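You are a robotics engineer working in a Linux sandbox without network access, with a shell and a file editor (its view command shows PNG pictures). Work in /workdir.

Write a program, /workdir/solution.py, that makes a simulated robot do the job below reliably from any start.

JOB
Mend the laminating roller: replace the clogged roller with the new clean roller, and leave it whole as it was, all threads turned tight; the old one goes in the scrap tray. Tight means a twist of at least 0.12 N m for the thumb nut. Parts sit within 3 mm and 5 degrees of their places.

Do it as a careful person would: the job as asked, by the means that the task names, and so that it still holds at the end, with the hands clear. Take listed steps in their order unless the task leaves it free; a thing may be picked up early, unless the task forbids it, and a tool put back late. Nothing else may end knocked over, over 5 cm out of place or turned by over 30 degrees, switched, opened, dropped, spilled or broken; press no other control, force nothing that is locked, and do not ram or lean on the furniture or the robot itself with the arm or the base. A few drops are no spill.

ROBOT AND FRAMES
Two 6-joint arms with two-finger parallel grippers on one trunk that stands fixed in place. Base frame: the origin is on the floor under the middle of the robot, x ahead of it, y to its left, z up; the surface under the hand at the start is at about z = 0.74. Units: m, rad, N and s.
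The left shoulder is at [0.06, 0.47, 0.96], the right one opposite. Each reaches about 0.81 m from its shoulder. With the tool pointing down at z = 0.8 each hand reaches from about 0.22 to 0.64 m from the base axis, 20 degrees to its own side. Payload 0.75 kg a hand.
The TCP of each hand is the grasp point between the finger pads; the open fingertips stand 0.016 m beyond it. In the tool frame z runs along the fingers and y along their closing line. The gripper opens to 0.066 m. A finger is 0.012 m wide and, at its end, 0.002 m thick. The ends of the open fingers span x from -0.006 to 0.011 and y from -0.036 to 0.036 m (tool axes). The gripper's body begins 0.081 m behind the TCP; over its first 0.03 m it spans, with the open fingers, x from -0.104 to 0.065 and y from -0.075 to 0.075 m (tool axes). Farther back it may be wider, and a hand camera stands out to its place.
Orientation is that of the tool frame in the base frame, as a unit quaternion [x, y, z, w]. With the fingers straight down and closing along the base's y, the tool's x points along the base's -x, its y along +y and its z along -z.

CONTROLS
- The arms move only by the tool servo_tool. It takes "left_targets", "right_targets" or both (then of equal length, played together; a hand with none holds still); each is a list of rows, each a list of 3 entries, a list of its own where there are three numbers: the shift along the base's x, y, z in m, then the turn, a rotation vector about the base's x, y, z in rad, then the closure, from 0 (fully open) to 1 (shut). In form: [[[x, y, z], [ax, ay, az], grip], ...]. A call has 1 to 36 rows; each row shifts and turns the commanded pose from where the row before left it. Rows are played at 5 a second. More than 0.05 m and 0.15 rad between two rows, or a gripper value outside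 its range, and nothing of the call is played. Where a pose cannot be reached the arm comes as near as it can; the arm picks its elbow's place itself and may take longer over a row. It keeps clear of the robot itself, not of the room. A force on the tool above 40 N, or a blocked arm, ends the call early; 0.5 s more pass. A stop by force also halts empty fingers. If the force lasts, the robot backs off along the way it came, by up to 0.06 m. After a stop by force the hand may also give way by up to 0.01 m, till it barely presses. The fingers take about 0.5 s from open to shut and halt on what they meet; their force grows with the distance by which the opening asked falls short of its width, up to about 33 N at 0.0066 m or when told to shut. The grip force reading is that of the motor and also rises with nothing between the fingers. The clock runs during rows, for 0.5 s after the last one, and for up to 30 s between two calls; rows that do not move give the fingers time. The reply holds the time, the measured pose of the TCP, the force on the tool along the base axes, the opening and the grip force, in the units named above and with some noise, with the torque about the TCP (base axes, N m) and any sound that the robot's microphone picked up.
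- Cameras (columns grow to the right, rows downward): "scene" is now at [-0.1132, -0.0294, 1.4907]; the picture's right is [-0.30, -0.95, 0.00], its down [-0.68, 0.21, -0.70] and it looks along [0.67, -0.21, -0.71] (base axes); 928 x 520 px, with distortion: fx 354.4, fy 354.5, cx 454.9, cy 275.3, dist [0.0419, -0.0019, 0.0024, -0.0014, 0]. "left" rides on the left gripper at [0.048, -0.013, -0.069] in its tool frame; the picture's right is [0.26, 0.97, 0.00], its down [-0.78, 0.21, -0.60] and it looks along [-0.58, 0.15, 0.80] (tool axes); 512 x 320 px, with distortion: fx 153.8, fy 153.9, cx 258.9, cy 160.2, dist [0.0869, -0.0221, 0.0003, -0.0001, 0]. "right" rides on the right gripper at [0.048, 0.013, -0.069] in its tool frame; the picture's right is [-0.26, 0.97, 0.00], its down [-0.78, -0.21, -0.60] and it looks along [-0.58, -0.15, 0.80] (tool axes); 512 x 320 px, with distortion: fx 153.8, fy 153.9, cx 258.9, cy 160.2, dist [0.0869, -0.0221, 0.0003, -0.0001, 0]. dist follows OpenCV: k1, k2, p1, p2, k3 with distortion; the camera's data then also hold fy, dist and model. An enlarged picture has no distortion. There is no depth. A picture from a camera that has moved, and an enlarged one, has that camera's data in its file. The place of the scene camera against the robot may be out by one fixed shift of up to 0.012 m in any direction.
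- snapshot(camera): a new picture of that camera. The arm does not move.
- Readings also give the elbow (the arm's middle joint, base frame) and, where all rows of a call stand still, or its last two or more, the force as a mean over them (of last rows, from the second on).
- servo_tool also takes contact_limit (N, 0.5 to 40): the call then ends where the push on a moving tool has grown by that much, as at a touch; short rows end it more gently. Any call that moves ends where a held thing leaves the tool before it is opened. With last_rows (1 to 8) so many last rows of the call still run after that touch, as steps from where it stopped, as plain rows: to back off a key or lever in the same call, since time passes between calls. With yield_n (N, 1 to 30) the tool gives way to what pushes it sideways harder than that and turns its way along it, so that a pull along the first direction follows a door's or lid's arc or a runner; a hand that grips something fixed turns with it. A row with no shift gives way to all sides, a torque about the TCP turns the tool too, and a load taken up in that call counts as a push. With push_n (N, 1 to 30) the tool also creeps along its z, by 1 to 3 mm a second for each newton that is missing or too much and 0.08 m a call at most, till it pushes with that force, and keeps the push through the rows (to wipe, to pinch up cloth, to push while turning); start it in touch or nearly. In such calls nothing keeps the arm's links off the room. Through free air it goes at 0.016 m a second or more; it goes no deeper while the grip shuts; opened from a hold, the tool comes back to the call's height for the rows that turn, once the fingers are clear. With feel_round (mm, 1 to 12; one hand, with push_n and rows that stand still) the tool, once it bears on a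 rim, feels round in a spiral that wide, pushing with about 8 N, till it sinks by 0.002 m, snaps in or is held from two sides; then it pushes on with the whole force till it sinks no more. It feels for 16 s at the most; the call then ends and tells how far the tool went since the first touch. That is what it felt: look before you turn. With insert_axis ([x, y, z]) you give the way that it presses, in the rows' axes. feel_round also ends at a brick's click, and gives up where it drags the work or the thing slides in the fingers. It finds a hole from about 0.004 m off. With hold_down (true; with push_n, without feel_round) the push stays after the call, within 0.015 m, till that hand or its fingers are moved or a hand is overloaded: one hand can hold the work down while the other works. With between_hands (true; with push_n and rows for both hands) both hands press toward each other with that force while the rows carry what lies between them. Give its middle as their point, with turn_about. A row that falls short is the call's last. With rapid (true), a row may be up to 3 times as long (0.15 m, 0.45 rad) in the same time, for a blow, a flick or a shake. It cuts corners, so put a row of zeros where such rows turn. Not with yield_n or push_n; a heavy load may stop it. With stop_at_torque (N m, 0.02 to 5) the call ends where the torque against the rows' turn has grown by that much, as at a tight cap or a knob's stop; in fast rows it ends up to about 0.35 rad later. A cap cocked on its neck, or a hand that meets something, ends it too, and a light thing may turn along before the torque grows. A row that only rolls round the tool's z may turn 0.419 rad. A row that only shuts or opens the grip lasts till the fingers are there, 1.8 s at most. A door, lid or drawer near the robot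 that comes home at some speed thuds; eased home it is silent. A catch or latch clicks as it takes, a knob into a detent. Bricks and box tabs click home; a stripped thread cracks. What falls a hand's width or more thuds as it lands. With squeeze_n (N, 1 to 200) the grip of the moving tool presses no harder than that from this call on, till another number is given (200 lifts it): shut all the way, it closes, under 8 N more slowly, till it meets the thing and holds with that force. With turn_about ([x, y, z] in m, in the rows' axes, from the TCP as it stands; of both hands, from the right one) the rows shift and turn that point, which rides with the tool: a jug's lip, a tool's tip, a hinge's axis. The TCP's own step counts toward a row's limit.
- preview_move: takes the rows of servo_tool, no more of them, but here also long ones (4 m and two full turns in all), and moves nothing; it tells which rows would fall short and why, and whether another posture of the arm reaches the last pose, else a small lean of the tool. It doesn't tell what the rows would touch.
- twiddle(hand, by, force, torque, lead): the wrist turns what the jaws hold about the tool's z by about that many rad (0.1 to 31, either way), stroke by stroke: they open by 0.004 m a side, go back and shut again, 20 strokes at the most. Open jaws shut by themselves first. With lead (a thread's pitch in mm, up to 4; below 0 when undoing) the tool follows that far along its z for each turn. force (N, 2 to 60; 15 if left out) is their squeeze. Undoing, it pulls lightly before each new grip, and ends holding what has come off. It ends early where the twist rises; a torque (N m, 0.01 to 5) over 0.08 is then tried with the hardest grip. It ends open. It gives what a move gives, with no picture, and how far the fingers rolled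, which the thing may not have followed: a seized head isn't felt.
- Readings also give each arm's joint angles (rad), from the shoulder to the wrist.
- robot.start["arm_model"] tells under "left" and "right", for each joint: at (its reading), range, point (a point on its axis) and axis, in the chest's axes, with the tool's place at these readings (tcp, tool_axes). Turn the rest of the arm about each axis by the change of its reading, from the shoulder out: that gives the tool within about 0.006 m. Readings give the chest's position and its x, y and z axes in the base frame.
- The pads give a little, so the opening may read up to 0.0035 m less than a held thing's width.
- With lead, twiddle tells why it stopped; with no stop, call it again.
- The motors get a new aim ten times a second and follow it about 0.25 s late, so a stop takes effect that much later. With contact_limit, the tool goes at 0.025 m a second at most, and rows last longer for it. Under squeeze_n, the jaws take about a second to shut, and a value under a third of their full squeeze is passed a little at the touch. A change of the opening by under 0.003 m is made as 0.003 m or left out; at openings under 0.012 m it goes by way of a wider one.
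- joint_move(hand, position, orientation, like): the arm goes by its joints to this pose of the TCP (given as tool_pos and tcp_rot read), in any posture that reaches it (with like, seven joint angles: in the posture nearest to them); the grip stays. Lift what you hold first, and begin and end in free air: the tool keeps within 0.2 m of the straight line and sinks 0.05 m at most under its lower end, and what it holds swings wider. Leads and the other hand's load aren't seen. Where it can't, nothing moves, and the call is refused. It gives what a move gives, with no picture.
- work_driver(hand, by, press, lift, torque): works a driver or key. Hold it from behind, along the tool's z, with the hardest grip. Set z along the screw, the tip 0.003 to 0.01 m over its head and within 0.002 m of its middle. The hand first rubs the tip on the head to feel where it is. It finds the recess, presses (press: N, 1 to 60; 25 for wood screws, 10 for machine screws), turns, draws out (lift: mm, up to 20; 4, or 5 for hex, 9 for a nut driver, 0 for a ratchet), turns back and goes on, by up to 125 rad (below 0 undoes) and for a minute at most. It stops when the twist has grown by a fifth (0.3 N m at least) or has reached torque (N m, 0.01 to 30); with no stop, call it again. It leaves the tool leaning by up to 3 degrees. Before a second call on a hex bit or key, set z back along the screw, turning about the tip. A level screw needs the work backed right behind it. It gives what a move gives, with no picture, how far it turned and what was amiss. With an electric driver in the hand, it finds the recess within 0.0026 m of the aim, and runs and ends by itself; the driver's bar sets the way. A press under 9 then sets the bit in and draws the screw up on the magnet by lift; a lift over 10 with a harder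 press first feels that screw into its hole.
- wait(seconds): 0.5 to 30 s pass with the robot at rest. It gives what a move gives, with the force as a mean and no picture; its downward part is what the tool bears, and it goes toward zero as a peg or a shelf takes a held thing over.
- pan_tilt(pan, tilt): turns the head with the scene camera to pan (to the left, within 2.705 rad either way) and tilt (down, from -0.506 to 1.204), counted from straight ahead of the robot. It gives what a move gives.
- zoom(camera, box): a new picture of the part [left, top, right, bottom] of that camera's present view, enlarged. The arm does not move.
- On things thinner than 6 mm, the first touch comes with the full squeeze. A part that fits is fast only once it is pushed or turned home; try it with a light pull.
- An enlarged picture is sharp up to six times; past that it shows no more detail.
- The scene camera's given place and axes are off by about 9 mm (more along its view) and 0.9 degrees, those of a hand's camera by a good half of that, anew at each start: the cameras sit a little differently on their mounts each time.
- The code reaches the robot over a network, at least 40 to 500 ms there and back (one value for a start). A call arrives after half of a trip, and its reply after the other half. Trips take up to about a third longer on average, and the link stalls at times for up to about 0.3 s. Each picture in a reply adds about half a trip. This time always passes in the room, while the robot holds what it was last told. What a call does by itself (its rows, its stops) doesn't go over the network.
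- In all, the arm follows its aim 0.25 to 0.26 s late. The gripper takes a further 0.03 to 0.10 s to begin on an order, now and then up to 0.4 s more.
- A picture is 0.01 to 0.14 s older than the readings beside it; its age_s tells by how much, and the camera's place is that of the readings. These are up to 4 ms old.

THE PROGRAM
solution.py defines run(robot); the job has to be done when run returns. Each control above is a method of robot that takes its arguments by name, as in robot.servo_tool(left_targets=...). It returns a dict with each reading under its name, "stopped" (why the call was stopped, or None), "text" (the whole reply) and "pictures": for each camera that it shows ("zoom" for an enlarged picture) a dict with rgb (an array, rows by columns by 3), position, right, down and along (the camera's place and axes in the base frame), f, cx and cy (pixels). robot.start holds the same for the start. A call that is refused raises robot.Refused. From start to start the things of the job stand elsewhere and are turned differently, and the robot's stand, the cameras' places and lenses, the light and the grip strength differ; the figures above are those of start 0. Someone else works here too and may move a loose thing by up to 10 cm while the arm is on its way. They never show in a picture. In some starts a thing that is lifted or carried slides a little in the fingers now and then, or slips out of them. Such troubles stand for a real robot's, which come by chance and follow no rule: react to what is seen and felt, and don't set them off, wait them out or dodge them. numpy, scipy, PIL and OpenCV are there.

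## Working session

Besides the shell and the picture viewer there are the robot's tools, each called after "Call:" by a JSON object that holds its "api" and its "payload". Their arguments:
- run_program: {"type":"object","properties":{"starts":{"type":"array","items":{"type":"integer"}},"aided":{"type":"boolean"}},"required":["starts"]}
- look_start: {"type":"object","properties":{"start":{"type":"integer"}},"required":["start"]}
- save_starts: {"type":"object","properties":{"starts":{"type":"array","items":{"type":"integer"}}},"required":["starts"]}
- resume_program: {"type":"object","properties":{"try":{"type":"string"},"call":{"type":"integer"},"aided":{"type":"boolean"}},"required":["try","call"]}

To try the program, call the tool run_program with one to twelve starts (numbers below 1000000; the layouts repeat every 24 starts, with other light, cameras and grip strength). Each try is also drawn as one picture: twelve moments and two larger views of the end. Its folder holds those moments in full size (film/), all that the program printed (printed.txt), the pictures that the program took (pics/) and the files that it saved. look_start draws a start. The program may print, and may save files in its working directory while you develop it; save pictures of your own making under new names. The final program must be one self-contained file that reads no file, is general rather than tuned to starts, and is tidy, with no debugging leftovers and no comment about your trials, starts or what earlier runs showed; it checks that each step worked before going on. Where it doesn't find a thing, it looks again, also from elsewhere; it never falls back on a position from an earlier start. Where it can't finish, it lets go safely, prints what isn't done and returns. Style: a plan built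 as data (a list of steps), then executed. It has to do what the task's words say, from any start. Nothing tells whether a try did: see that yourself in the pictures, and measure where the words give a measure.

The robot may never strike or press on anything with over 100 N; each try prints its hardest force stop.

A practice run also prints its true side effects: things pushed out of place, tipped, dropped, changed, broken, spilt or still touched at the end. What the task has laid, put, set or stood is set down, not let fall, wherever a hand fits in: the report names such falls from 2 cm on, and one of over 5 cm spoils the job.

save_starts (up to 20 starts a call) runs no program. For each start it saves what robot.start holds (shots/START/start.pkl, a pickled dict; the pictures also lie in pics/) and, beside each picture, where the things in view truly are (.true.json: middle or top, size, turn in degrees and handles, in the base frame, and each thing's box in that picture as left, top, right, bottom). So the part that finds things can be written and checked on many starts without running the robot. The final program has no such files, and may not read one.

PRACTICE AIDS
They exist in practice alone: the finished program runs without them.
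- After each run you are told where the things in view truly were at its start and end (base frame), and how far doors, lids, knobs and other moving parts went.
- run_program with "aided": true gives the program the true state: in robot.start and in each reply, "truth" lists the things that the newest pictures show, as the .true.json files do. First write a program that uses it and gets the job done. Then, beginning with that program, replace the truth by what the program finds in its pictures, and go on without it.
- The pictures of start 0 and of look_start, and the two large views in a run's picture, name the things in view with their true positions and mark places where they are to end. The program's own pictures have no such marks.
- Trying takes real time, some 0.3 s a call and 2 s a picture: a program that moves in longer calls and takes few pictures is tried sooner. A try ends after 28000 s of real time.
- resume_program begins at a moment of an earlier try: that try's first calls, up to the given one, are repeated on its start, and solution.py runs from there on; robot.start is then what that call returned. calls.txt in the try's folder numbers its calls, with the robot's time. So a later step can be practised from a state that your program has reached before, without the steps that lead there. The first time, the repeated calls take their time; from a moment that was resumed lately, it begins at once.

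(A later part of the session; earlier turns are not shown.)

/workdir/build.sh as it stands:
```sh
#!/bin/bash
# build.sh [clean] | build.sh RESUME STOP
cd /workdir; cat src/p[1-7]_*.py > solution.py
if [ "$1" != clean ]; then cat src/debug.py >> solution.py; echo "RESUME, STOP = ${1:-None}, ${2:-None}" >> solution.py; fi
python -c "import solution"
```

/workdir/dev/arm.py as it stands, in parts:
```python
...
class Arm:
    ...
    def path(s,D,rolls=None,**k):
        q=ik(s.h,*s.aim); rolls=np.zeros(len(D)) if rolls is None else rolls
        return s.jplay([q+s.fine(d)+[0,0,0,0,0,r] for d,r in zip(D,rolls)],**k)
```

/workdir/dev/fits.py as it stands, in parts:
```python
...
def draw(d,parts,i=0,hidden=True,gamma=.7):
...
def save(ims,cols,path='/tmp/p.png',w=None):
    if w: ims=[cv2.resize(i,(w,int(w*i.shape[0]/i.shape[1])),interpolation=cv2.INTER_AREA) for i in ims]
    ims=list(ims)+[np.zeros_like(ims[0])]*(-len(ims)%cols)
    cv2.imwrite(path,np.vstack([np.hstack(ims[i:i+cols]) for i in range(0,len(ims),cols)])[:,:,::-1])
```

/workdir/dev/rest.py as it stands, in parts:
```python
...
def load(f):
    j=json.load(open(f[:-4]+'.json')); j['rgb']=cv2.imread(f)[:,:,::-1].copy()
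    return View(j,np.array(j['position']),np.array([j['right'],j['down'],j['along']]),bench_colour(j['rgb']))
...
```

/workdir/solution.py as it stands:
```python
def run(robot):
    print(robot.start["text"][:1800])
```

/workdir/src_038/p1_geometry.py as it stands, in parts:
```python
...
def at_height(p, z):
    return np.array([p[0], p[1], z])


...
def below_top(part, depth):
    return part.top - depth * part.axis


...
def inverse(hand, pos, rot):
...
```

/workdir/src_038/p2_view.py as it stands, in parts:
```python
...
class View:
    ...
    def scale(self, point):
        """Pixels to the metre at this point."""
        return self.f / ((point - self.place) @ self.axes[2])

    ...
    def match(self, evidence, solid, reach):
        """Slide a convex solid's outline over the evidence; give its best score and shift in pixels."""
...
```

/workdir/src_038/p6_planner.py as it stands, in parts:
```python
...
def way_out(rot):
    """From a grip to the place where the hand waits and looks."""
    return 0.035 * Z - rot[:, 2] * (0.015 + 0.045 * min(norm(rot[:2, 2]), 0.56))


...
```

```bash
cd /workdir; ./build.sh clean; cat > /tmp/a.py <<'E'
from solution import *
np.set_printoptions(precision=3,suppress=True)
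pos=np.array([0.2592,-0.1051,0.8502]); rot=Rotation.from_quat([0.728,0.546,-0.244,0.336]).as_matrix()
print(inverse('right',pos,rot), rot)
for p in (pos-way_out(rot)-.015*Z, pos-.015*Z, at_height(pos,.93),at_height(pos,1.02)): print(p,inverse('right',p,rot))
E
python /tmp/a.py 2>&1 || PYTHONPATH=. python /tmp/a.py; sed -n '322,441p' runs/038_start89/log.txt | grep -v lower | cut -c1-140
```

```text
[ 1.206  0.916  1.044 -0.311  1.982  3.057] [[ 0.285  0.958  0.012]
 [ 0.631 -0.178 -0.755]
 [-0.722  0.223 -0.655]]
[ 0.26  -0.135  0.774] [ 1.185  0.967  1.231 -0.305  1.75   3.113]
[ 0.259 -0.105  0.835] [ 1.206  0.942  1.047 -0.307  1.955  3.066]
[ 0.259 -0.105  0.93 ] [ 1.206  0.81   0.971 -0.342  2.152  2.992]
[ 0.259 -0.105  1.02 ] [ 1.206  0.774  0.736 -0.43   2.404  2.858]
## TROUBLE in screw_nut_on call 261 : nothing bears the thumb nut
262 494 r recover/move [273.6 -99.5 918.1] F [2.1, 4.4, -1.8] Mz 0.01 w 0.022  
263 499 r travel/move [271.4 -79.3 841.9] F [2.3, 5.8, -1.2] Mz 0.01 w 0.022  
  look 9 axle [420.1  11.9] tray [345.3 133.5] stand [513.3 133.2] {'clogg?': [356.0, 139.0, 778.0]}
265 503 r travel/move [272.2 -77.4 841.6] F [-0.5, -1.9, -0.8] Mz 0.03 w 0.022  
266 505 r place/move [281.  -97.6 790. ] F [-2.0, -2.4, 0.2] Mz 0.03 w 0.022  
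## TROUBLE in screw_nut_on call 276 : nothing bears the thumb nut
277 528 r recover/move [ 270.1 -101.   927.3] F [0.9, 1.1, -2.8] Mz 0.02 w 0.022  
278 532 r travel/move [269.6 -79.1 844.4] F [-1.8, -5.1, -0.3] Mz 0.02 w 0.022  
  look 10 axle [420.1  11.9] tray [345.3 133.5] stand [513.3 133.2] {'clogg': [354.0, 140.0, 778.0]}
280 537 r travel/move [271.7 -78.3 837.9] F [0.1, -1.0, -0.6] Mz 0.1 w 0.022  
281 539 r place/move [281.9 -94.  792.6] F [1.3, 3.1, -1.1] Mz -0.02 w 0.022  
## TROUBLE in screw_nut_on call 291 : nothing bears the thumb nut
292 562 r recover/move [ 271.9 -100.5  916.5] F [1.7, 4.4, -2.1] Mz 0.0 w 0.022  
293 566 r travel/move [272.1 -82.  843.2] F [-0.2, -1.5, -1.6] Mz -0.01 w 0.022  
  look 11 axle [420.1  11.9] tray [345.3 133.5] stand [513.3 133.2] {'clogg': [354.0, 140.0, 778.0]}
295 572 r travel/move [270.9 -79.  839.7] F [0.9, 2.9, -0.7] Mz 0.03 w 0.022  
296 574 r place/move [282.7 -94.2 789.3] F [0.9, 0.4, 0.7] Mz 0.02 w 0.022  
## TROUBLE in screw_nut_on call 306 : nothing bears the thumb nut
307 597 r recover/move [271.  -96.9 928.7] F [2.6, 7.5, -1.0] Mz 0.02 w 0.022  
308 602 r travel/move [271.5 -83.3 841.9] F [-0.4, -2.1, -1.1] Mz -0.02 w 0.022  
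  look 12 axle [420.1  11.9] tray [345.3 133.5] stand [513.3 133.2] {'clogg': [354.0, 140.0, 778.0]}
310 607 r travel/move [269.4 -80.1 842.3] F [-1.0, -2.5, -0.2] Mz 0.03 w 0.022  
311 609 r place/move [282.8 -93.1 786.1] F [1.0, 0.5, -1.5] Mz -0.05 w 0.022  
## TROUBLE in screw_nut_on call 321 : nothing bears the thumb nut
322 632 r recover/move [271.5 -96.6 922.8] F [1.2, 3.4, -2.5] Mz -0.01 w 0.022  
323 636 r travel/move [271.1 -84.2 843. ] F [-1.8, -5.3, -0.7] Mz 0.03 w 0.022  
  look 13 axle [420.1  11.9] tray [345.3 133.5] stand [513.3 133.2] {'clogg': [354.0, 140.0, 778.0]}
325 641 r travel/move [268.5 -83.1 839.3] F [-0.7, -0.2, -0.1] Mz 0.03 w 0.022  
326 643 r place/move [283.5 -92.3 787.2] F [0.2, 1.2, -1.8] Mz -0.05 w 0.022  
## TROUBLE in screw_nut_on call 336 : nothing bears the thumb nut
337 666 r recover/move [271.9 -92.7 920.9] F [4.3, 9.1, -1.1] Mz -0.04 w 0.022  
338 671 r travel/move [269.4 -84.2 844.4] F [-3.2, -5.8, -0.1] Mz 0.0 w 0.022  
  look 14 axle [420.1  11.9] tray [345.3 133.5] stand [513.3 133.2] {'clogg': [354.0, 140.0, 778.0]}
340 675 r travel/move [268.8 -85.8 838. ] F [-0.3, 2.0, -0.5] Mz 0.07 w 0.022  
341 678 r place/move [282.2 -92.8 787.6] F [1.7, 4.0, -1.9] Mz -0.04 w 0.022  
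## TROUBLE in screw_nut_on call 351 : nothing bears the thumb nut
352 701 r recover/move [270.5 -92.3 923. ] F [3.3, 7.2, -1.3] Mz 0.03 w 0.022  
353 705 r travel/move [271.4 -88.2 843.4] F [0.8, 0.5, -1.1] Mz 0.02 w 0.022  
  look 15 axle [420.1  11.9] tray [345.3 133.5] stand [513.3 133.2] {'clogg': [354.0, 140.0, 778.0]}
355 711 r travel/move [260.7 -93.8 831.2] F [3.2, 6.3, -3.7] Mz 0.05 w 0.022  
356 714 r place/move [278.9 -98.7 790.3] F [2.8, 6.3, -3.1] Mz 0.04 w 0.022  
## TROUBLE in screw_nut_on call 366 : nothing bears the thumb nut
```

```bash
cd /workdir; sed -n '/#### step 5/,/#### step 6/p' runs/038_start105/log.txt | cut -c1-190 | head -150
```

```text
#### step 5 slide the clean roller on the axle call 168
  look 7 axle [426.3 -25.1] tray [399.7  80.4] stand [529.  115.8] {'clean?': [578.0, 45.0, 752.0], 'thumb': [393.0, -291.0, 747.0], 'clogg': [399.0, 77.0, 778.0]}
> grip
170 294 l grip/jaws [400.3  84.5 871.6] F [-0.2, 0.8, -0.2] Mz 0.02 w 0.0473  
171 297 l travel/move [398.4  84.9 969.2] F [-2.8, 3.3, -1.9] Mz -0.01 w 0.0473  
172 304 l travel/move [531.   73.3 962.2] F [-5.7, 3.9, -0.2] Mz -0.09 w 0.0473  
173 307 l travel/move [547.9  72.1 962.7] F [-4.0, 1.5, -1.6] Mz 0.03 w 0.0473  
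174 310 l travel/move [549.6  72.2 834.1] F [-2.1, 1.5, -0.5] Mz 0.01 w 0.0473  
> sight
  fit 24 ('steel',) off [-8.   0.8  8.3] top [-41.1   0.6  76.2] axis [-49.7  -0.2 -28.6] foot [ 23.9   0.9 113.6] agree 0.69
  < sight [550.7  69.6 747.5] lean [2.1 2.3 0. ]
176 313 l grip/move [552.   64.1 783.2] F [-0.7, -0.4, -0.4] Mz 0.02 w 0.0473  
> sight
  fit 25 ('steel',) off [-4.3 -0.4  8.8] top [-26.8  -2.6  36.9] axis [-53.9  -0.2 -19.5] foot [43.7 -2.3 62.4] agree 0.74
  < sight [551.4  69.2 737.8] lean [2.1 2.3 0. ]
178 317 l grip/move [562.6  63.5 758.1] F [1.8, 0.0, 0.1] Mz -0.04 w 0.0473  
> sight
  fit 26 ('steel',) off [ 0.5 -2.  -4.4] top [-21.1   4.1   3.6] axis [-48.4   0.2 -30.6] foot [42.3  3.8 43.7] agree 0.73
  < sight [551.6  72.4 741.5] lean [2.1 2.3 0. ]
180 319 l grip/settle [561.9  63.5 757.6] F [1.4, 0.6, 4.0] Mz -0.08 w 0.047  
181 320 l grip/settle [562.1  63.1 757.5] F [-1.7, 1.8, 6.8] Mz 0.11 w 0.047  
182 322 l grip/settle [562.6  62.6 757.4] F [-2.1, 3.6, 13.2] Mz 0.21 w 0.047  
183 323 l grip/settle [562.7  62.7 757.5] F [-2.5, 3.5, 13.3] Mz 0.26 w 0.047  
184 325 l grip/settle [562.9  62.9 757.1] F [-3.8, 4.9, 18.0] Mz 0.4 w 0.0473  
185 326 l grip/settle [562.6  62.3 757.3] F [-0.1, 2.3, 18.8] Mz 0.32 w 0.0473  
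186 328 l grip/settle [562.6  62.2 757. ] F [1.0, 2.1, 21.4] Mz 0.5 w 0.0467  
187 329 l grip/settle [562.4  62.1 757.2] F [2.0, 2.0, 23.0] Mz 0.32 w 0.0467  
188 331 l grip/settle [562.3  62.1 757.1] F [3.5, 1.6, 23.2] Mz 0.24 w 0.0465  
189 332 l grip/settle [562.4  61.9 756.9] F [5.5, -0.4, 25.6] Mz 0.4 w 0.0462  
190 334 l grip/settle [562.2  61.9 756.8] F [5.7, -0.9, 25.8] Mz 0.44 w 0.046  
191 335 l grip/settle [562.3  61.8 756.7] F [7.8, -3.1, 27.0] Mz 0.32 w 0.046  
192 336 l grip/jaws [559.3  61.2 758.1] F [0.4, 1.3, 1.3] Mz -0.07 w 0.0315 stopped in row 1 (left hand): the force on the tool passed its limit at 40 N (the readings are from after the stop
## TROUBLE in put_clean_roller_on call 192 : stopped in row 1 (left hand): the force on the tool passed its limit at 40 N (the readings are from after the stop); the commanded pose is now th
193 338 l let_go/jaws [559.6  61.6 758.1] F [-1.0, 1.3, 1.3] Mz 0.01 w 0.0475  
194 340 l let_go/move [506.4  82.7 766.7] F [1.8, -1.3, 0.8] Mz 0.11 w 0.0475  
195 344 l travel/move [510.1  83.4 968.4] F [-3.6, 2.6, -0.8] Mz -0.03 w 0.0475  
196 352 l travel/move [ 330.3  462.8 1127.4] F [-1.6, 0.5, -0.7] Mz 0.0 w 0.0475  
197 353 l travel/move [ 329.8  470.1 1121.6] F [-0.5, -0.3, -0.6] Mz 0.01 w 0.0475  
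198 354 l park/park [ 328.5  471.  1114.3] F [-4.1, 0.3, -2.4] Mz -0.08 w 0.0475  
  look 8 axle [426.3 -25.1] tray [398.7  80.3] stand [516.1 126.3] {'clean': [565.0, 46.0, 752.0], 'thumb': [393.0, -291.0, 747.0], 'clogg': [401.0, 78.0, 778.0]}
> grip
200 357 l grip/jaws [ 328.7  471.  1114.5] F [-2.3, 1.1, -2.0] Mz -0.06 w 0.0475  
201 363 l travel/move [537.6  53.5 957.4] F [-0.3, 1.0, -0.6] Mz -0.02 w 0.0475  
202 366 l travel/move [544.5  58.2 830.4] F [3.1, -2.4, 0.1] Mz 0.0 w 0.0475  
> sight
  fit 27 ('steel',) off [-8.6  0.6 19.9] top [-54.7  -1.4 104.5] axis [-56.6   2.4   8.8] foot [19.4 -4.5 93. ] agree 0.75
  < sight [598.2   2.4 741.4] lean [2.1 2.3 0. ]
204 369 l grip/move [549.3  46.  775.7] F [4.0, -5.3, -1.2] Mz -0.09 w 0.0475  
> sight
  fit 28 ('steel',) off [-10.4  -2.9   0.9] top [-62.5  -1.6  53.5] axis [-55.9  -5.5  11.4] foot [10.6  5.5 38.5] agree 0.55
  < sight [603.8  -6.7 743.7] lean [2.1 2.3 0. ]
206 372 l grip/move [565.9  39.4 762.4] F [2.6, -0.5, 0.5] Mz 0.01 w 0.0475  
> sight
  fit 29 ('steel',) off [ 0.2 -3.6 -1.8] top [-49.5  -6.6  36. ] axis [-55.6  -0.   13.8] foot [23.3 -6.6 17.9] agree 0.52
  < sight [600.5  -8.6 745.3] lean [2.1 2.3 0. ]
208 374 l grip/settle [565.7  39.7 762.3] F [-5.2, 6.5, 6.2] Mz 0.09 w 0.0475  
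209 375 l grip/settle [566.   38.9 762. ] F [-7.3, 9.5, 13.1] Mz -0.04 w 0.0475  
210 377 l grip/settle [565.9  39.  762. ] F [-2.8, 5.7, 19.1] Mz -0.11 w 0.0473  
211 378 l grip/settle [566.3  38.7 761.8] F [-6.6, 10.2, 22.6] Mz -0.13 w 0.0473  
212 380 l grip/settle [566.7  37.9 761.3] F [-4.5, 9.3, 29.2] Mz -0.37 w 0.0473  
213 381 l grip/settle [566.5  38.2 761.1] F [-0.7, 8.1, 33.5] Mz -0.32 w 0.047  
214 383 l grip/settle [566.3  38.1 761.4] F [-0.7, 8.9, 34.1] Mz -0.2 w 0.047  
215 384 l grip/settle [566.4  37.6 761.4] F [0.1, 7.8, 38.7] Mz -0.18 w 0.047  
216 385 l grip/settle [565.9  38.4 763. ] F [-5.5, 4.1, 0.4] Mz -0.04 w 0.0475 stopped in row 2 (left hand): the force on the tool passed its limit at 43 N (the readings are from after the s
## TROUBLE in put_clean_roller_on call 216 : stopped in row 2 (left hand): the force on the tool passed its limit at 43 N (the readings are from after the stop); the commanded pose is now th
217 386 l let_go/jaws [566.   38.2 763.2] F [-5.7, 3.3, 1.4] Mz -0.03 w 0.0475  
218 388 l let_go/move [561.3  43.  830.7] F [6.6, -5.4, -1.2] Mz -0.02 w 0.0475  
219 391 l travel/move [565.4  39.7 965.7] F [7.5, -5.6, -0.2] Mz -0.02 w 0.0475  
220 398 l travel/move [ 307.7  462.5 1110.9] F [-0.8, 0.6, 0.7] Mz -0.06 w 0.0475  
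221 400 l travel/move [ 332.1  469.7 1115.8] F [-0.4, 0.1, -1.6] Mz 0.01 w 0.0475  
222 401 l park/park [ 328.2  470.6 1114.6] F [-4.2, 1.2, -2.5] Mz -0.06 w 0.0475  
  look 9 axle [426.3 -25.1] tray [398.7  80.3] stand [516.1 126.3] {'clean': [565.0, 46.0, 752.0], 'thumb': [393.0, -291.0, 747.0], 'clogg': [401.0, 78.0, 778.0]}
> grip
224 403 l grip/jaws [ 328.4  470.7 1114.8] F [-2.3, 0.3, -1.3] Mz -0.05 w 0.0475  
225 410 l travel/move [541.3  55.3 955.9] F [5.0, -3.5, 1.3] Mz 0.02 w 0.0475  
226 413 l travel/move [541.6  60.4 830. ] F [0.8, -1.3, 0.0] Mz -0.07 w 0.0475  
> sight
  fit 30 ('steel',) off [-8.6  0.9 20.9] top [-59.2  -0.9 105.4] axis [-56.3   3.1  10.3] foot [14.5 -5.  91.9] agree 0.76
  < sight [598.5   2.6 740.3] lean [2.1 2.3 0. ]
228 415 l grip/move [549.9  43.  778.5] F [3.9, -3.5, -0.3] Mz 0.07 w 0.0475  
> sight
  fit 31 ('steel',) off [-4.5  1.7 -4.1] top [-54.5   4.2  50.1] axis [-55.1   0.4  15.6] foot [17.6  3.7 29.7] agree 0.62
  < sight [602.    1.8 745.5] lean [2.1 2.3 0. ]
230 418 l grip/move [560.3  42.5 778.3] F [-8.3, 7.4, 3.6] Mz -0.05 w 0.0475  
> sight
  fit 32 ('steel',) off [ 4.  -2.9 -4.3] top [-43.5  -5.9  42.7] axis [-55.6   0.3  13.7] foot [29.3 -6.3 24.7] agree 0.60
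  < sight [596.3   2.8 748.6] lean [2.1 2.3 0. ]
232 420 l grip/settle [551.9  41.5 761.1] F [-6.3, 6.3, 4.6] Mz 0.03 w 0.0475  
233 421 l grip/settle [551.4  41.9 760.8] F [-1.6, 1.8, 10.7] Mz 0.21 w 0.0475  
234 423 l grip/settle [551.5  41.7 760.7] F [2.4, -1.8, 10.4] Mz 0.2 w 0.0475  
235 424 l grip/settle [551.5  41.6 760.7] F [1.9, -2.2, 10.4] Mz 0.17 w 0.0475  
236 425 l grip/settle [551.4  41.7 760.8] F [-5.4, 4.6, 8.8] Mz 0.06 w 0.0475  
237 426 l grip/settle [551.4  41.6 760.8] F [-1.6, 1.3, 9.4] Mz 0.08 w 0.0475  
238 428 l grip/settle [551.5  41.6 760.6] F [3.2, -2.9, 12.3] Mz 0.15 w 0.0475  
239 429 l grip/settle [551.5  41.5 760.7] F [-2.4, 1.0, 8.7] Mz -0.04 w 0.0475  
240 430 l grip/settle [551.5  41.4 760.7] F [-1.5, 0.0, 8.7] Mz -0.1 w 0.0475  
241 432 l grip/settle [551.6  41.2 760.7] F [-0.9, 1.1, 9.9] Mz 0.18 w 0.0475  
242 433 l grip/settle [551.4  41.5 760.7] F [8.6, -7.2, 11.5] Mz 0.25 w 0.0475  
243 434 l grip/settle [551.5  41.2 760.7] F [3.1, -4.1, 12.3] Mz 0.29 w 0.0475  
244 436 l grip/jaws [550.   41.4 760.4] F [5.2, -4.0, 15.3] Mz 0.15 w 0.024  
  < grip left clean roller tilt 1.80 axis [ 40.5 -40.5  -0. ] ok score 0.83 q [-40.6  68.   34.6  -2.2  60.7   1.4] offset [-3.4 -8.  -3.7]
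245 438 l pick/move [538.6  51.1 777.3] F [-2.1, 1.7, -0.8] Mz 0.03 w 0.024  
  fit 33 ('steel',) off [2.6 3.4 8.5] top [-53.9   3.4  33.2] axis [-55.9   0.9  12.7] foot [19.3  2.3 16.5] agree 0.70
247 441 l travel/move [538.5  53.7 914.2] F [0.9, -0.6, -2.1] Mz -0.05 w 0.0 stopped in row 9 (left hand): the held thing left the tool; the commanded pose is now the measured one 
## TROUBLE in put_clean_roller_on call 247 : the clean roller slipped out of the fingers
248 443 l let_go/jaws [536.8  55.  907.5] F [-3.0, 1.8, -1.1] Mz 0.0 w 0.048  
249 445 l let_go/move [537.2  59.3 985.7] F [2.0, -2.1, 0.5] Mz 0.0 w 0.048  
250 452 l travel/move [ 324.6  468.2 1125.3] F [-2.4, -0.5, -1.7] Mz 0.02 w 0.048  
251 453 l travel/move [ 331.6  470.  1115.9] F [-0.1, 0.5, -2.4] Mz -0.01 w 0.048  
252 454 l park/park [ 328.7  470.3 1114. ] F [-3.1, 1.1, -2.4] Mz -0.01 w 0.048  
  look 10 axle [426.3 -25.1] tray [398.7  80.3] stand [516.1 126.3] {'thumb': [393.0, -291.0, 747.0], 'clogg': [401.0, 78.0, 778.0], 'clean': [579.0, -47.0, 752.0]}
> grip
255 457 l grip/jaws [ 328.9  470.4 1114.4] F [-2.4, 0.6, -2.3] Mz -0.01 w 0.048  
256 465 l travel/move [542.9 -15.5 919.5] F [-1.1, 1.0, -0.8] Mz 0.05 w 0.048  
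257 468 l travel/move [551.2 -10.6 820.3] F [1.5, -0.5, -0.2] Mz 0.03 w 0.048  
> sight
  fit 34 ('steel',) off [  4.2   2.  -11. ] top [-29.9  12.4  52.6] axis [-42.6   3.3 -38.2] foot [ 25.8   8.1 102.6] agree 0.93
  < sight [553.1 -20.5 759.4] lean [2.1 2.3 0. ]
259 470 l grip/move [548.9 -23.4 793.1] F [0.7, -0.9, 0.8] Mz 0.02 w 0.048  
> sight
  fit 35 ('steel',) off [-1.9  1.9 -0.4] top [-22.    1.8  27.2] axis [-46.7   0.2 -33.2] foot [39.2  1.6 70.6] agree 0.79
  < sight [550.7 -19.9 758.3] lean [2.1 2.3 0. ]
261 473 l grip/move [555.5 -27.7 767.5] F [1.8, -1.8, -0.4] Mz -0.02 w 0.048  
> sight
  fit 36 ('steel',) off [ 0.1  0.1 -0.4] top [-12.7   1.5   1. ] axis [-45.    0.2 -35.4] foot [46.2  1.2 47.4] agree 0.88
  < sight [550.4 -19.8 758.7] lean [2.1 2.3 0. ]
263 475 l grip/settle [555.5 -28.4 765.7] F [-3.0, 3.2, 0.4] Mz 0.06 w 0.048  
264 476 l grip/settle [557.  -31.1 769.2] F [2.0, -3.1, 0.2] Mz -0.02 w 0.048  
265 478 l grip/settle [556.4 -29.9 764.1] F [2.9, -3.0, 0.8] Mz 0.02 w 0.048  
266 479 l grip/jaws [555.8 -30.4 764.2] F [1.2, -0.5, 0.3] Mz 0.02 w 0.0238  
  < grip left clean roller tilt 0.90 axis [-27.2  50.4   0. ] ok score -1.31 q [ -44.2   64.7   49.3   -9.4   24.3 -157.2] offset [-3.4 -8.   6.4]
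267 482 l pick/move [554.  -29.  804.3] F [5.8, -4.8, -3.0] Mz -0.01 w 0.0238  
  fit 37 ('steel',) off [ 0.3 -0.1 -0.3] top [-11.8  -0.1  -3.5] axis [-44.6  -0.1 -35.9] foot [46.6  0.1 43.6] agree 0.94
269 485 l travel/move [553.1 -27.1 930.3] F [-4.2, 2.4, -2.5] Mz 0.03 w 0.0238  
270 492 l travel/move [288.4 -48.  931.7] F [-0.2, 1.3, -1.6] Mz 0.03 w 0.0238  
271 494 l travel/move [293.3 -43.8 872.2] F [-0.4, 2.8, -0.9] Mz 0.02 w 0.0238  
  look 11 axle [426.3 -25.1] tray [398.7  80.3] stand [516.1 126.3] {'thumb': [393.0, -291.0, 747.0], 'clogg': [408.0, 77.0, 778.0]}
  fit 38 ('steel',) off [ 0.3 -0.1 -0.2] top [-11.5  -0.3  -3.7] axis [-44.4  -0.2 -36.2] foot [46.6 -0.1 43.7] agree 1.00
274 498 l travel/move [289.9 -45.6 869.6] F [-0.9, 3.8, -1.6] Mz -0.01 w 0.0238  
275 500 l place/move [323.7 -37.8 820.7] F [-0.5, 3.0, -1.0] Mz -0.07 w 0.0238  
> lower
276 502 l lower/move [320.5 -41.  817.1] F [0.2, -2.0, -0.9] Mz -0.02 w 0.0238  
277 503 l lower/move [320.6 -41.2 816.2] F [0.1, -3.7, -1.3] Mz 0.07 w 0.0238  
278 505 l lower/move [320.7 -40.9 812.2] F [0.3, -2.7, -0.7] Mz -0.02 w 0.0238  
279 507 l lower/move [320.9 -40.6 809.5] F [0.4, -2.0, -1.7] Mz -0.01 w 0.0238  
280 508 l lower/move [320.6 -39.2 803.6] F [-0.1, 2.8, -0.7] Mz 0.0 w 0.0238  
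281 510 l lower/move [320.9 -39.1 801.8] F [-0.8, 3.7, -0.8] Mz -0.04 w 0.0238  
282 512 l lower/move [321.  -40.8 801. ] F [-0.5, -0.5, -0.9] Mz 0.03 w 0.0238  
283 514 l lower/move [321.4 -42.5 801.1] F [0.1, -4.9, 1.9] Mz 0.08 w 0.0238  
284 515 l lower/move [320.9 -40.9 801. ] F [-0.2, -4.0, 0.5] Mz 0.0 w 0.0238  
```

```bash
cd /workdir; cat > /tmp/a.py <<'E'
from dev.fits import *
ims=[]
for n in (24,25,26,27,28,29,31,32,33):
    d=pickle.load(open(f'runs/038_start105/fit{n:03d}.pkl','rb'))
    ims.append(draw(d,[d['r']])[0])
save(ims,3)
E
PYTHONPATH=. python /tmp/a.py
```

```text
Traceback (most recent call last):
  File "/tmp/a.py", line 1, in <module>
    from dev.fits import *
  File "/workdir/dev/fits.py", line 3, in <module>
    exec(''.join(open('/workdir/src/'+f).read() for f in ('p1_geometry.py','p2_view.py','p3_eye.py')))
    ~~~~^^^^^^^^^^^^^^^^^^^^^^^^^^^^^^^^^^^^^^^^^^^^^^^^^^^^^^^^^^^^^^^^^^^^^^^^^^^^^^^^^^^^^^^^^^^^^^
  File "<string>", line 10, in <module>
ModuleNotFoundError: No module named 'cv2'
```

View /tmp/p.png

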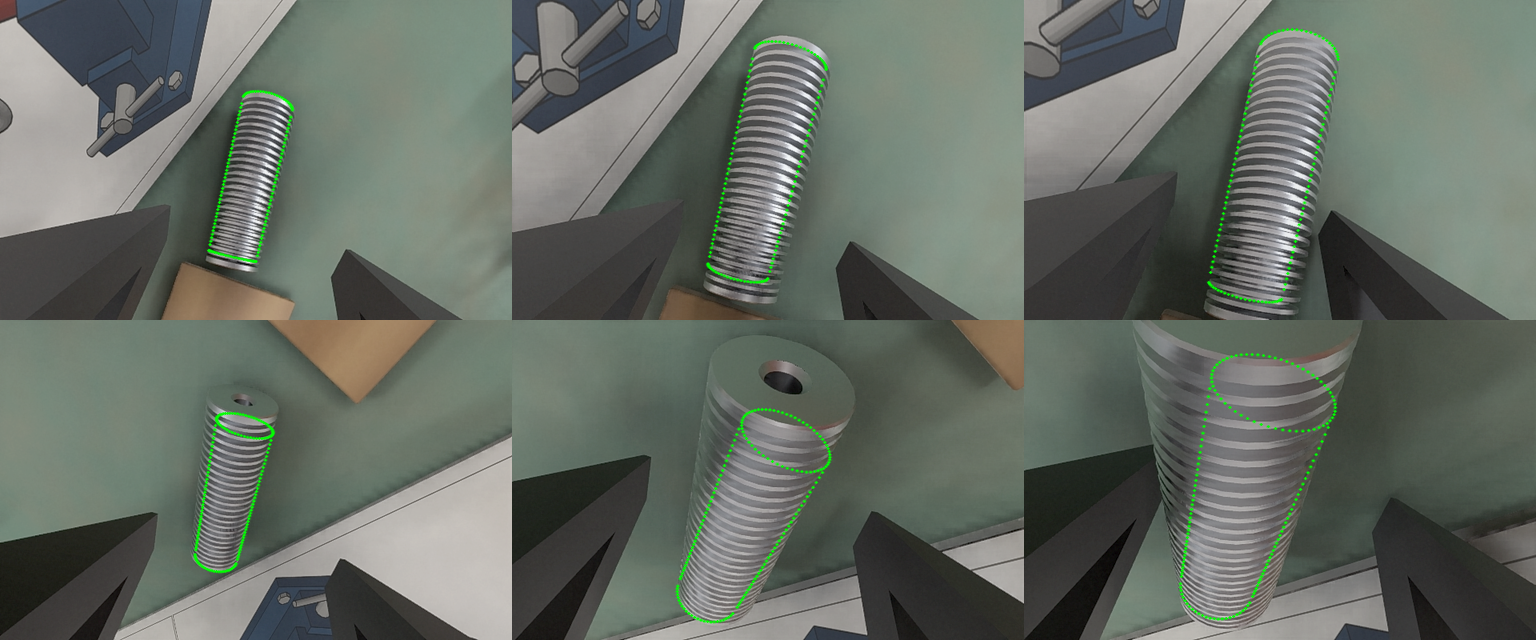

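```bash
cd /workdir; echo $PYTHONPATH; cat > dev/steel.py <<'E'
import sys; sys.path.insert(0,'/workdir')
from dev.fits import *
import re,collections
def index(pats=('026','027','028','036','037','038'),col='steel'):
    out=[]
    for p in pats:
        for f in sorted(glob.glob(f'/workdir/runs/{p}_*/log.txt')):
            for l in open(f):
                m=re.match(r"  fit (\d+) \('%s',\).* agree ([\d.]+)"%col,l)
                if m: out.append((f[:-7]+'fit%03d.pkl'%int(m[1]),float(m[2])))
    return out
if __name__=='__main__':
    ix=index(); print(len(ix))
    h=collections.Counter()
    for f,a in ix:
        d=pickle.load(open(f,'rb'))
        kind='behind' if d['k'].get('behind') is not None else 'fine' if d['k'].get('fine') else 'swing' if 'swings' in d['k'] else 'plain'
        h[kind,int(a*10)]+=1
    for k in sorted(h): print(k,h[k])
E
python dev/steel.py
```

```text
632
('behind', 8) 6
('behind', 9) 70
('behind', 10) 3
('fine', 0) 8
('fine', 6) 7
('fine', 7) 50
('fine', 8) 75
('fine', 9) 4
('plain', 0) 11
('plain', 4) 3
('plain', 5) 9
('plain', 7) 8
('plain', 8) 57
('plain', 9) 189
('plain', 10) 7
('swing', 0) 18
('swing', 4) 1
('swing', 5) 3
('swing', 6) 8
('swing', 7) 11
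('swing', 8) 23
('swing', 9) 56
('swing', 10) 5
```

```bash
cd /workdir; cat > /tmp/a.py <<'E'
from dev.steel import *
ix=index(); ims=[]
for f,a in ix:
    d=pickle.load(open(f,'rb'))
    if a<0.8 and not (d['k'].get('fine') and a>0) and d['k'].get('behind') is None:
        im=draw(d,[d['r'],d['guess']],hidden=False)[0] if d['r'] is None else draw(d,[d['r']],hidden=False)[0]
        cv2.putText(im,f.split('/')[3][1:].replace('_start',':')+' '+f[-7:-4]+' %.2f'%a,(5,30),0,1.0,(255,255,0),2)
        ims.append(im)
print(len(ims))
save(ims[:42],7,w=280); save(ims[42:],7,'/tmp/q.png',w=280)
E
python /tmp/a.py
```

```text
80
```

View /tmp/p.png

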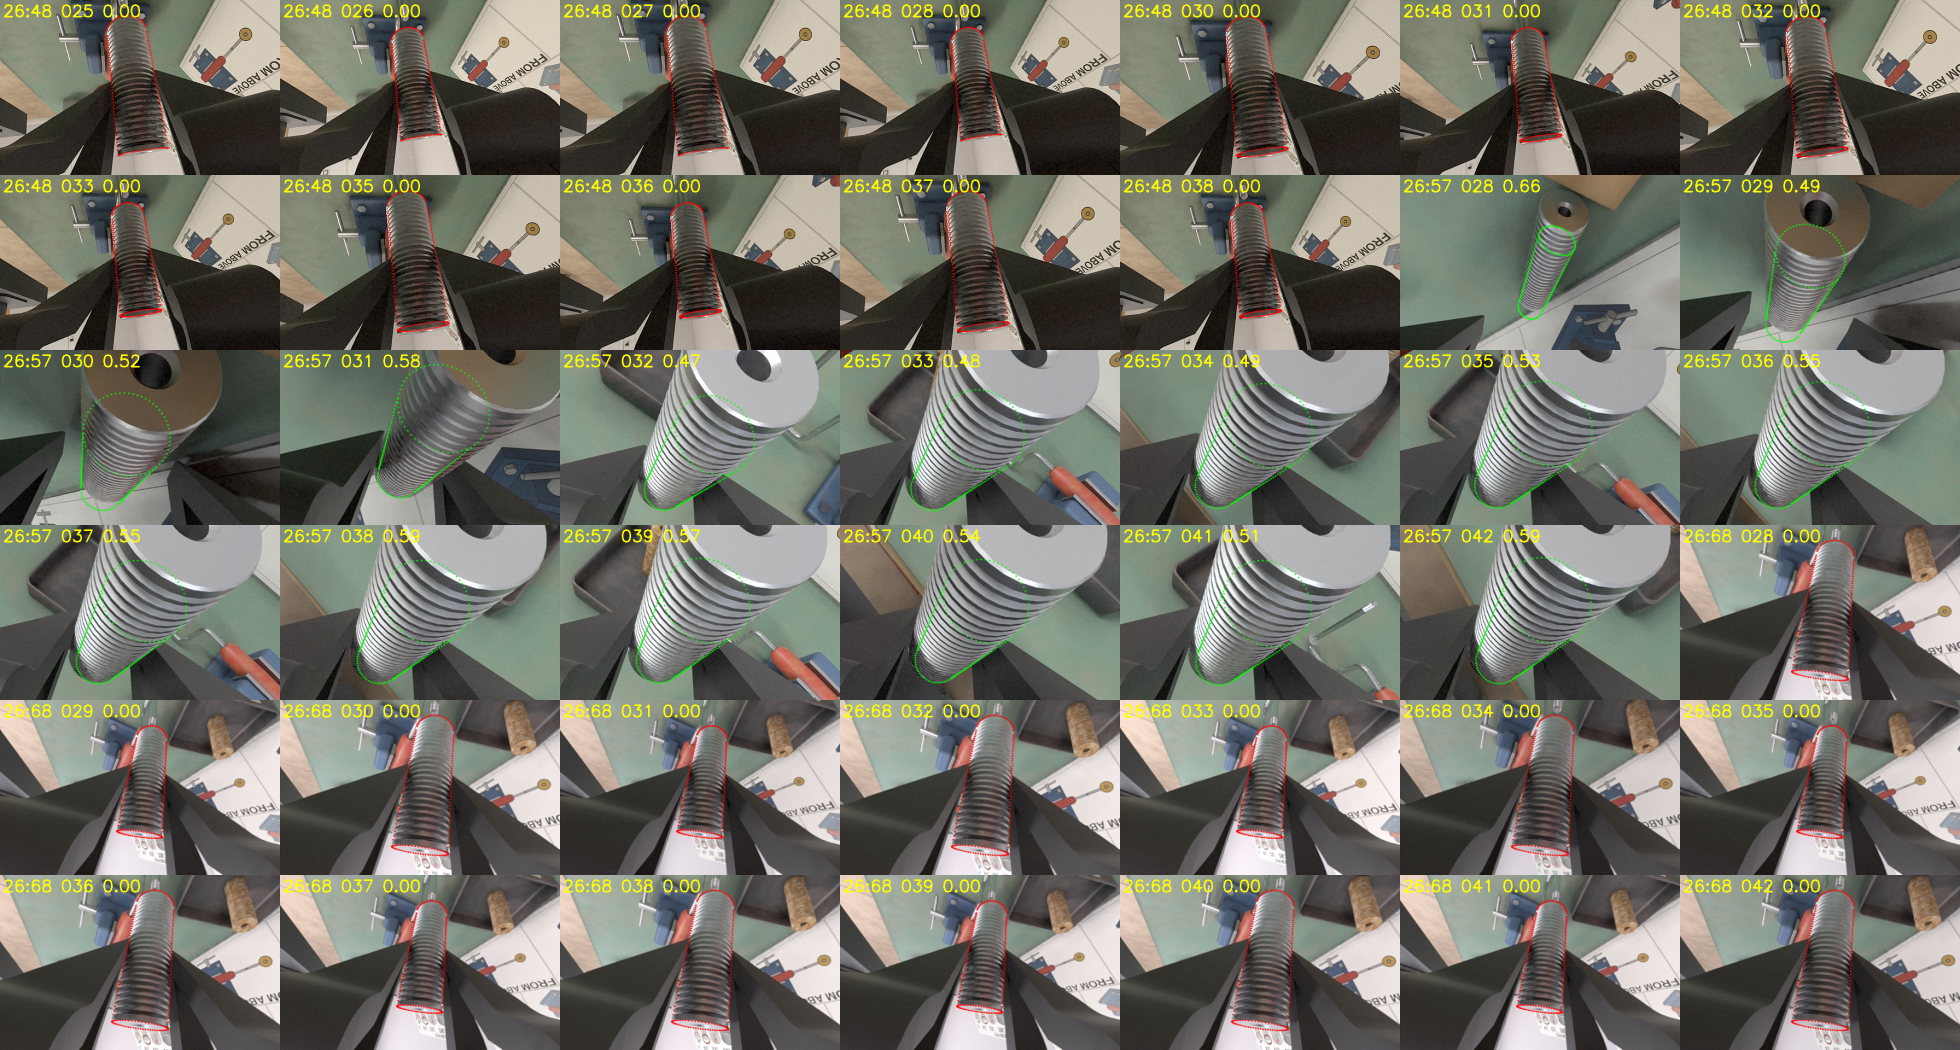

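View /tmp/q.png

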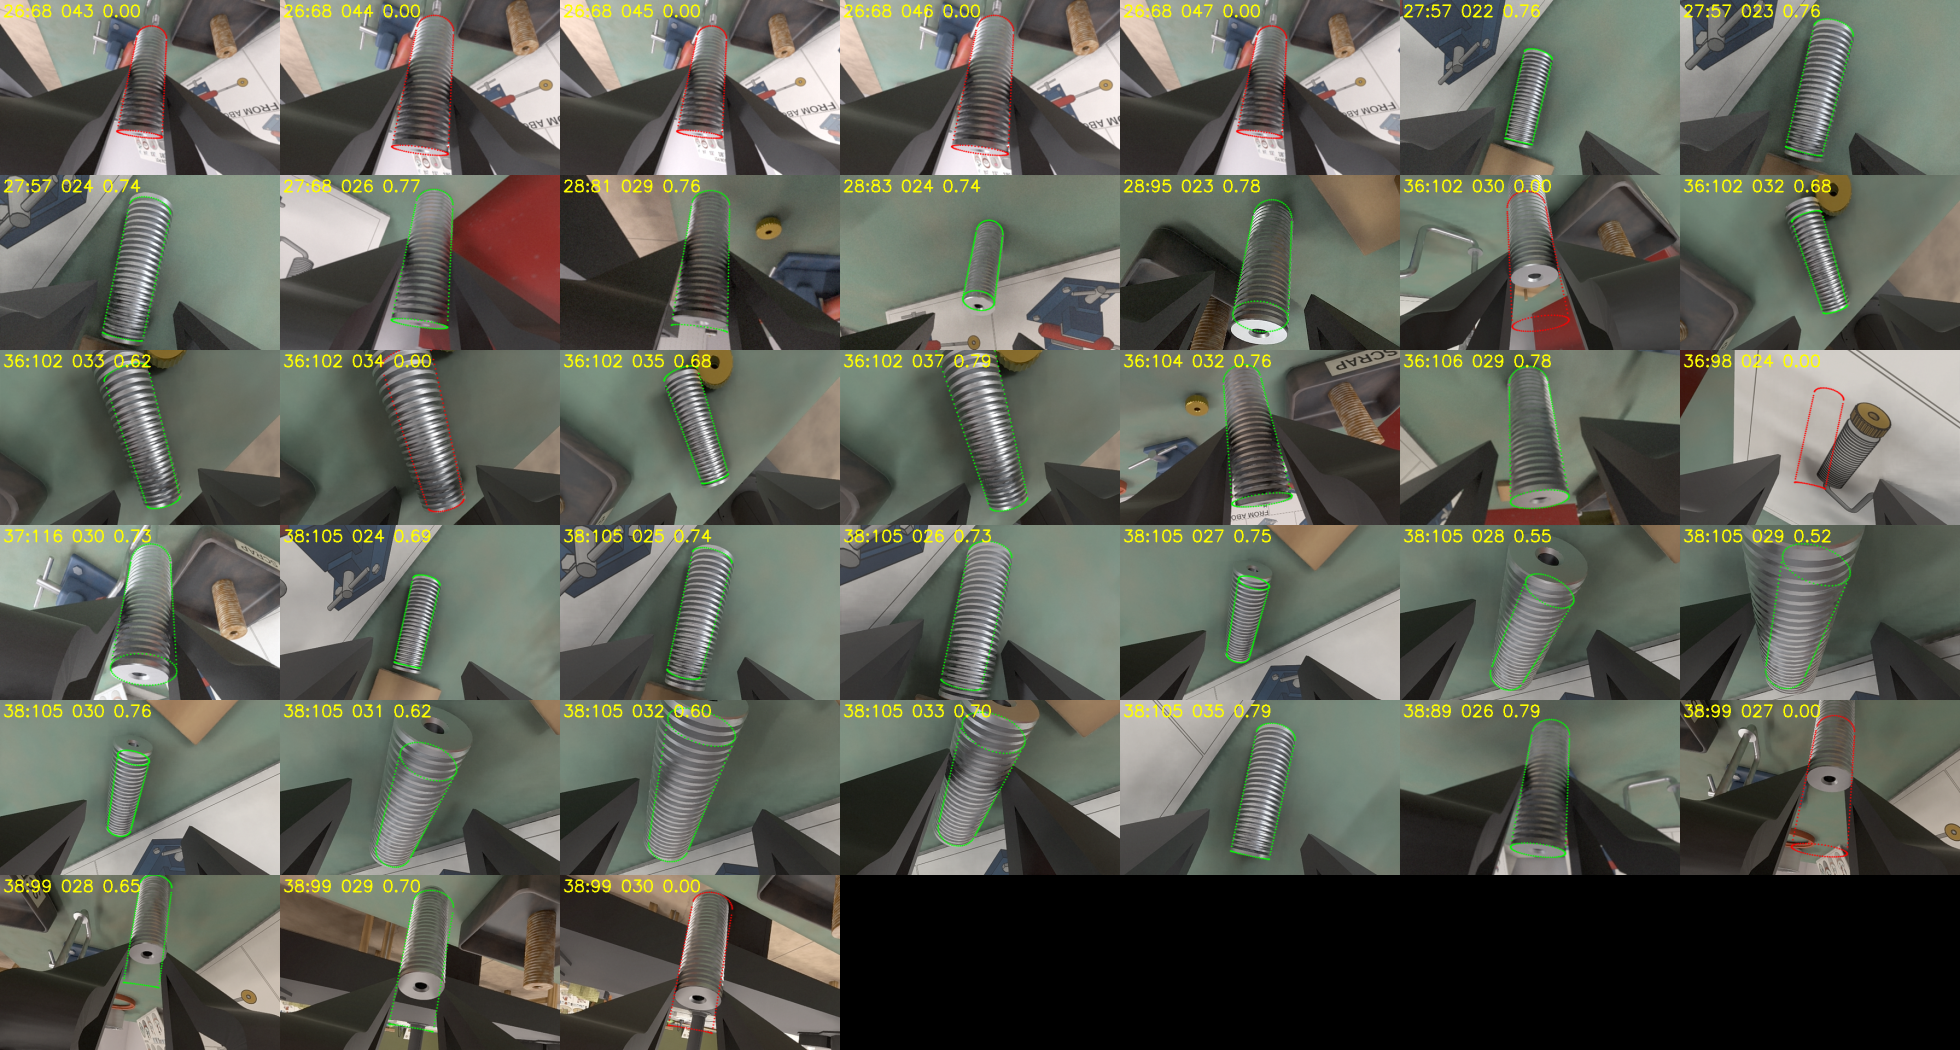

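```bash
cd /workdir; cat > /tmp/a.py <<'E'
from dev.steel import *
cases=[('026_start48',25),('026_start57',28),('026_start57',30),('026_start57',33),('026_start68',30),('028_start83',24),('036_start102',33),('036_start98',24),('038_start105',24),('038_start105',27),('038_start105',29),('038_start99',27),('038_start99',29),('028_start81',29),('028_start95',23),('037_start116',30)]
ims=[]
def ribs(v,scale):
    g=cv2.GaussianBlur(np.sqrt(v.rgb.astype(np.float32).mean(2)/255+.01),(0,0),1.0)
    m=np.hypot(cv2.Sobel(g,-1,1,0),cv2.Sobel(g,-1,0,1))/8
    floor=np.percentile(m,30)
    k=int(max(3,0.0012*scale))|1
    e=lambda k:cv2.getStructuringElement(cv2.MORPH_ELLIPSE,(k,k))
    m=cv2.morphologyEx(m,cv2.MORPH_CLOSE,e(k)); m=cv2.morphologyEx(m,cv2.MORPH_OPEN,e(max(2*k+1,9)))
    return m,floor
for r,n in cases:
    d=pickle.load(open(f'runs/{r}/fit{n:03d}.pkl','rb'))
    im,v=draw(d,[],hidden=False)
    g=Part(*d['guess']); s=v.scale(below_top(g,.0375)); m,floor=ribs(v,s); print(r,n,int(s),'%.4f'%floor)
    t=np.clip(np.log(m/(floor*3.5+.001))*1.5,-1,1)
    ims+= [im,np.repeat(((t+1)*127).astype(np.uint8)[...,None],3,2)]
save(ims,6,w=320)
E
python /tmp/a.py
```

```text
026_start48 25 3240 0.0027
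026_start57 28 2530 0.0018
026_start57 30 4320 0.0025
026_start57 33 4436 0.0021
026_start68 30 3304 0.0018
028_start83 24 2306 0.0017
036_start102 33 2853 0.0012
036_start98 24 2256 0.0008
038_start105 24 2167 0.0009
038_start105 27 2297 0.0009
038_start105 29 3682 0.0014
038_start99 27 3365 0.0013
038_start99 29 3137 0.0014
028_start81 29 3303 0.0027
028_start95 23 3283 0.0020
037_start116 30 3525 0.0021
```

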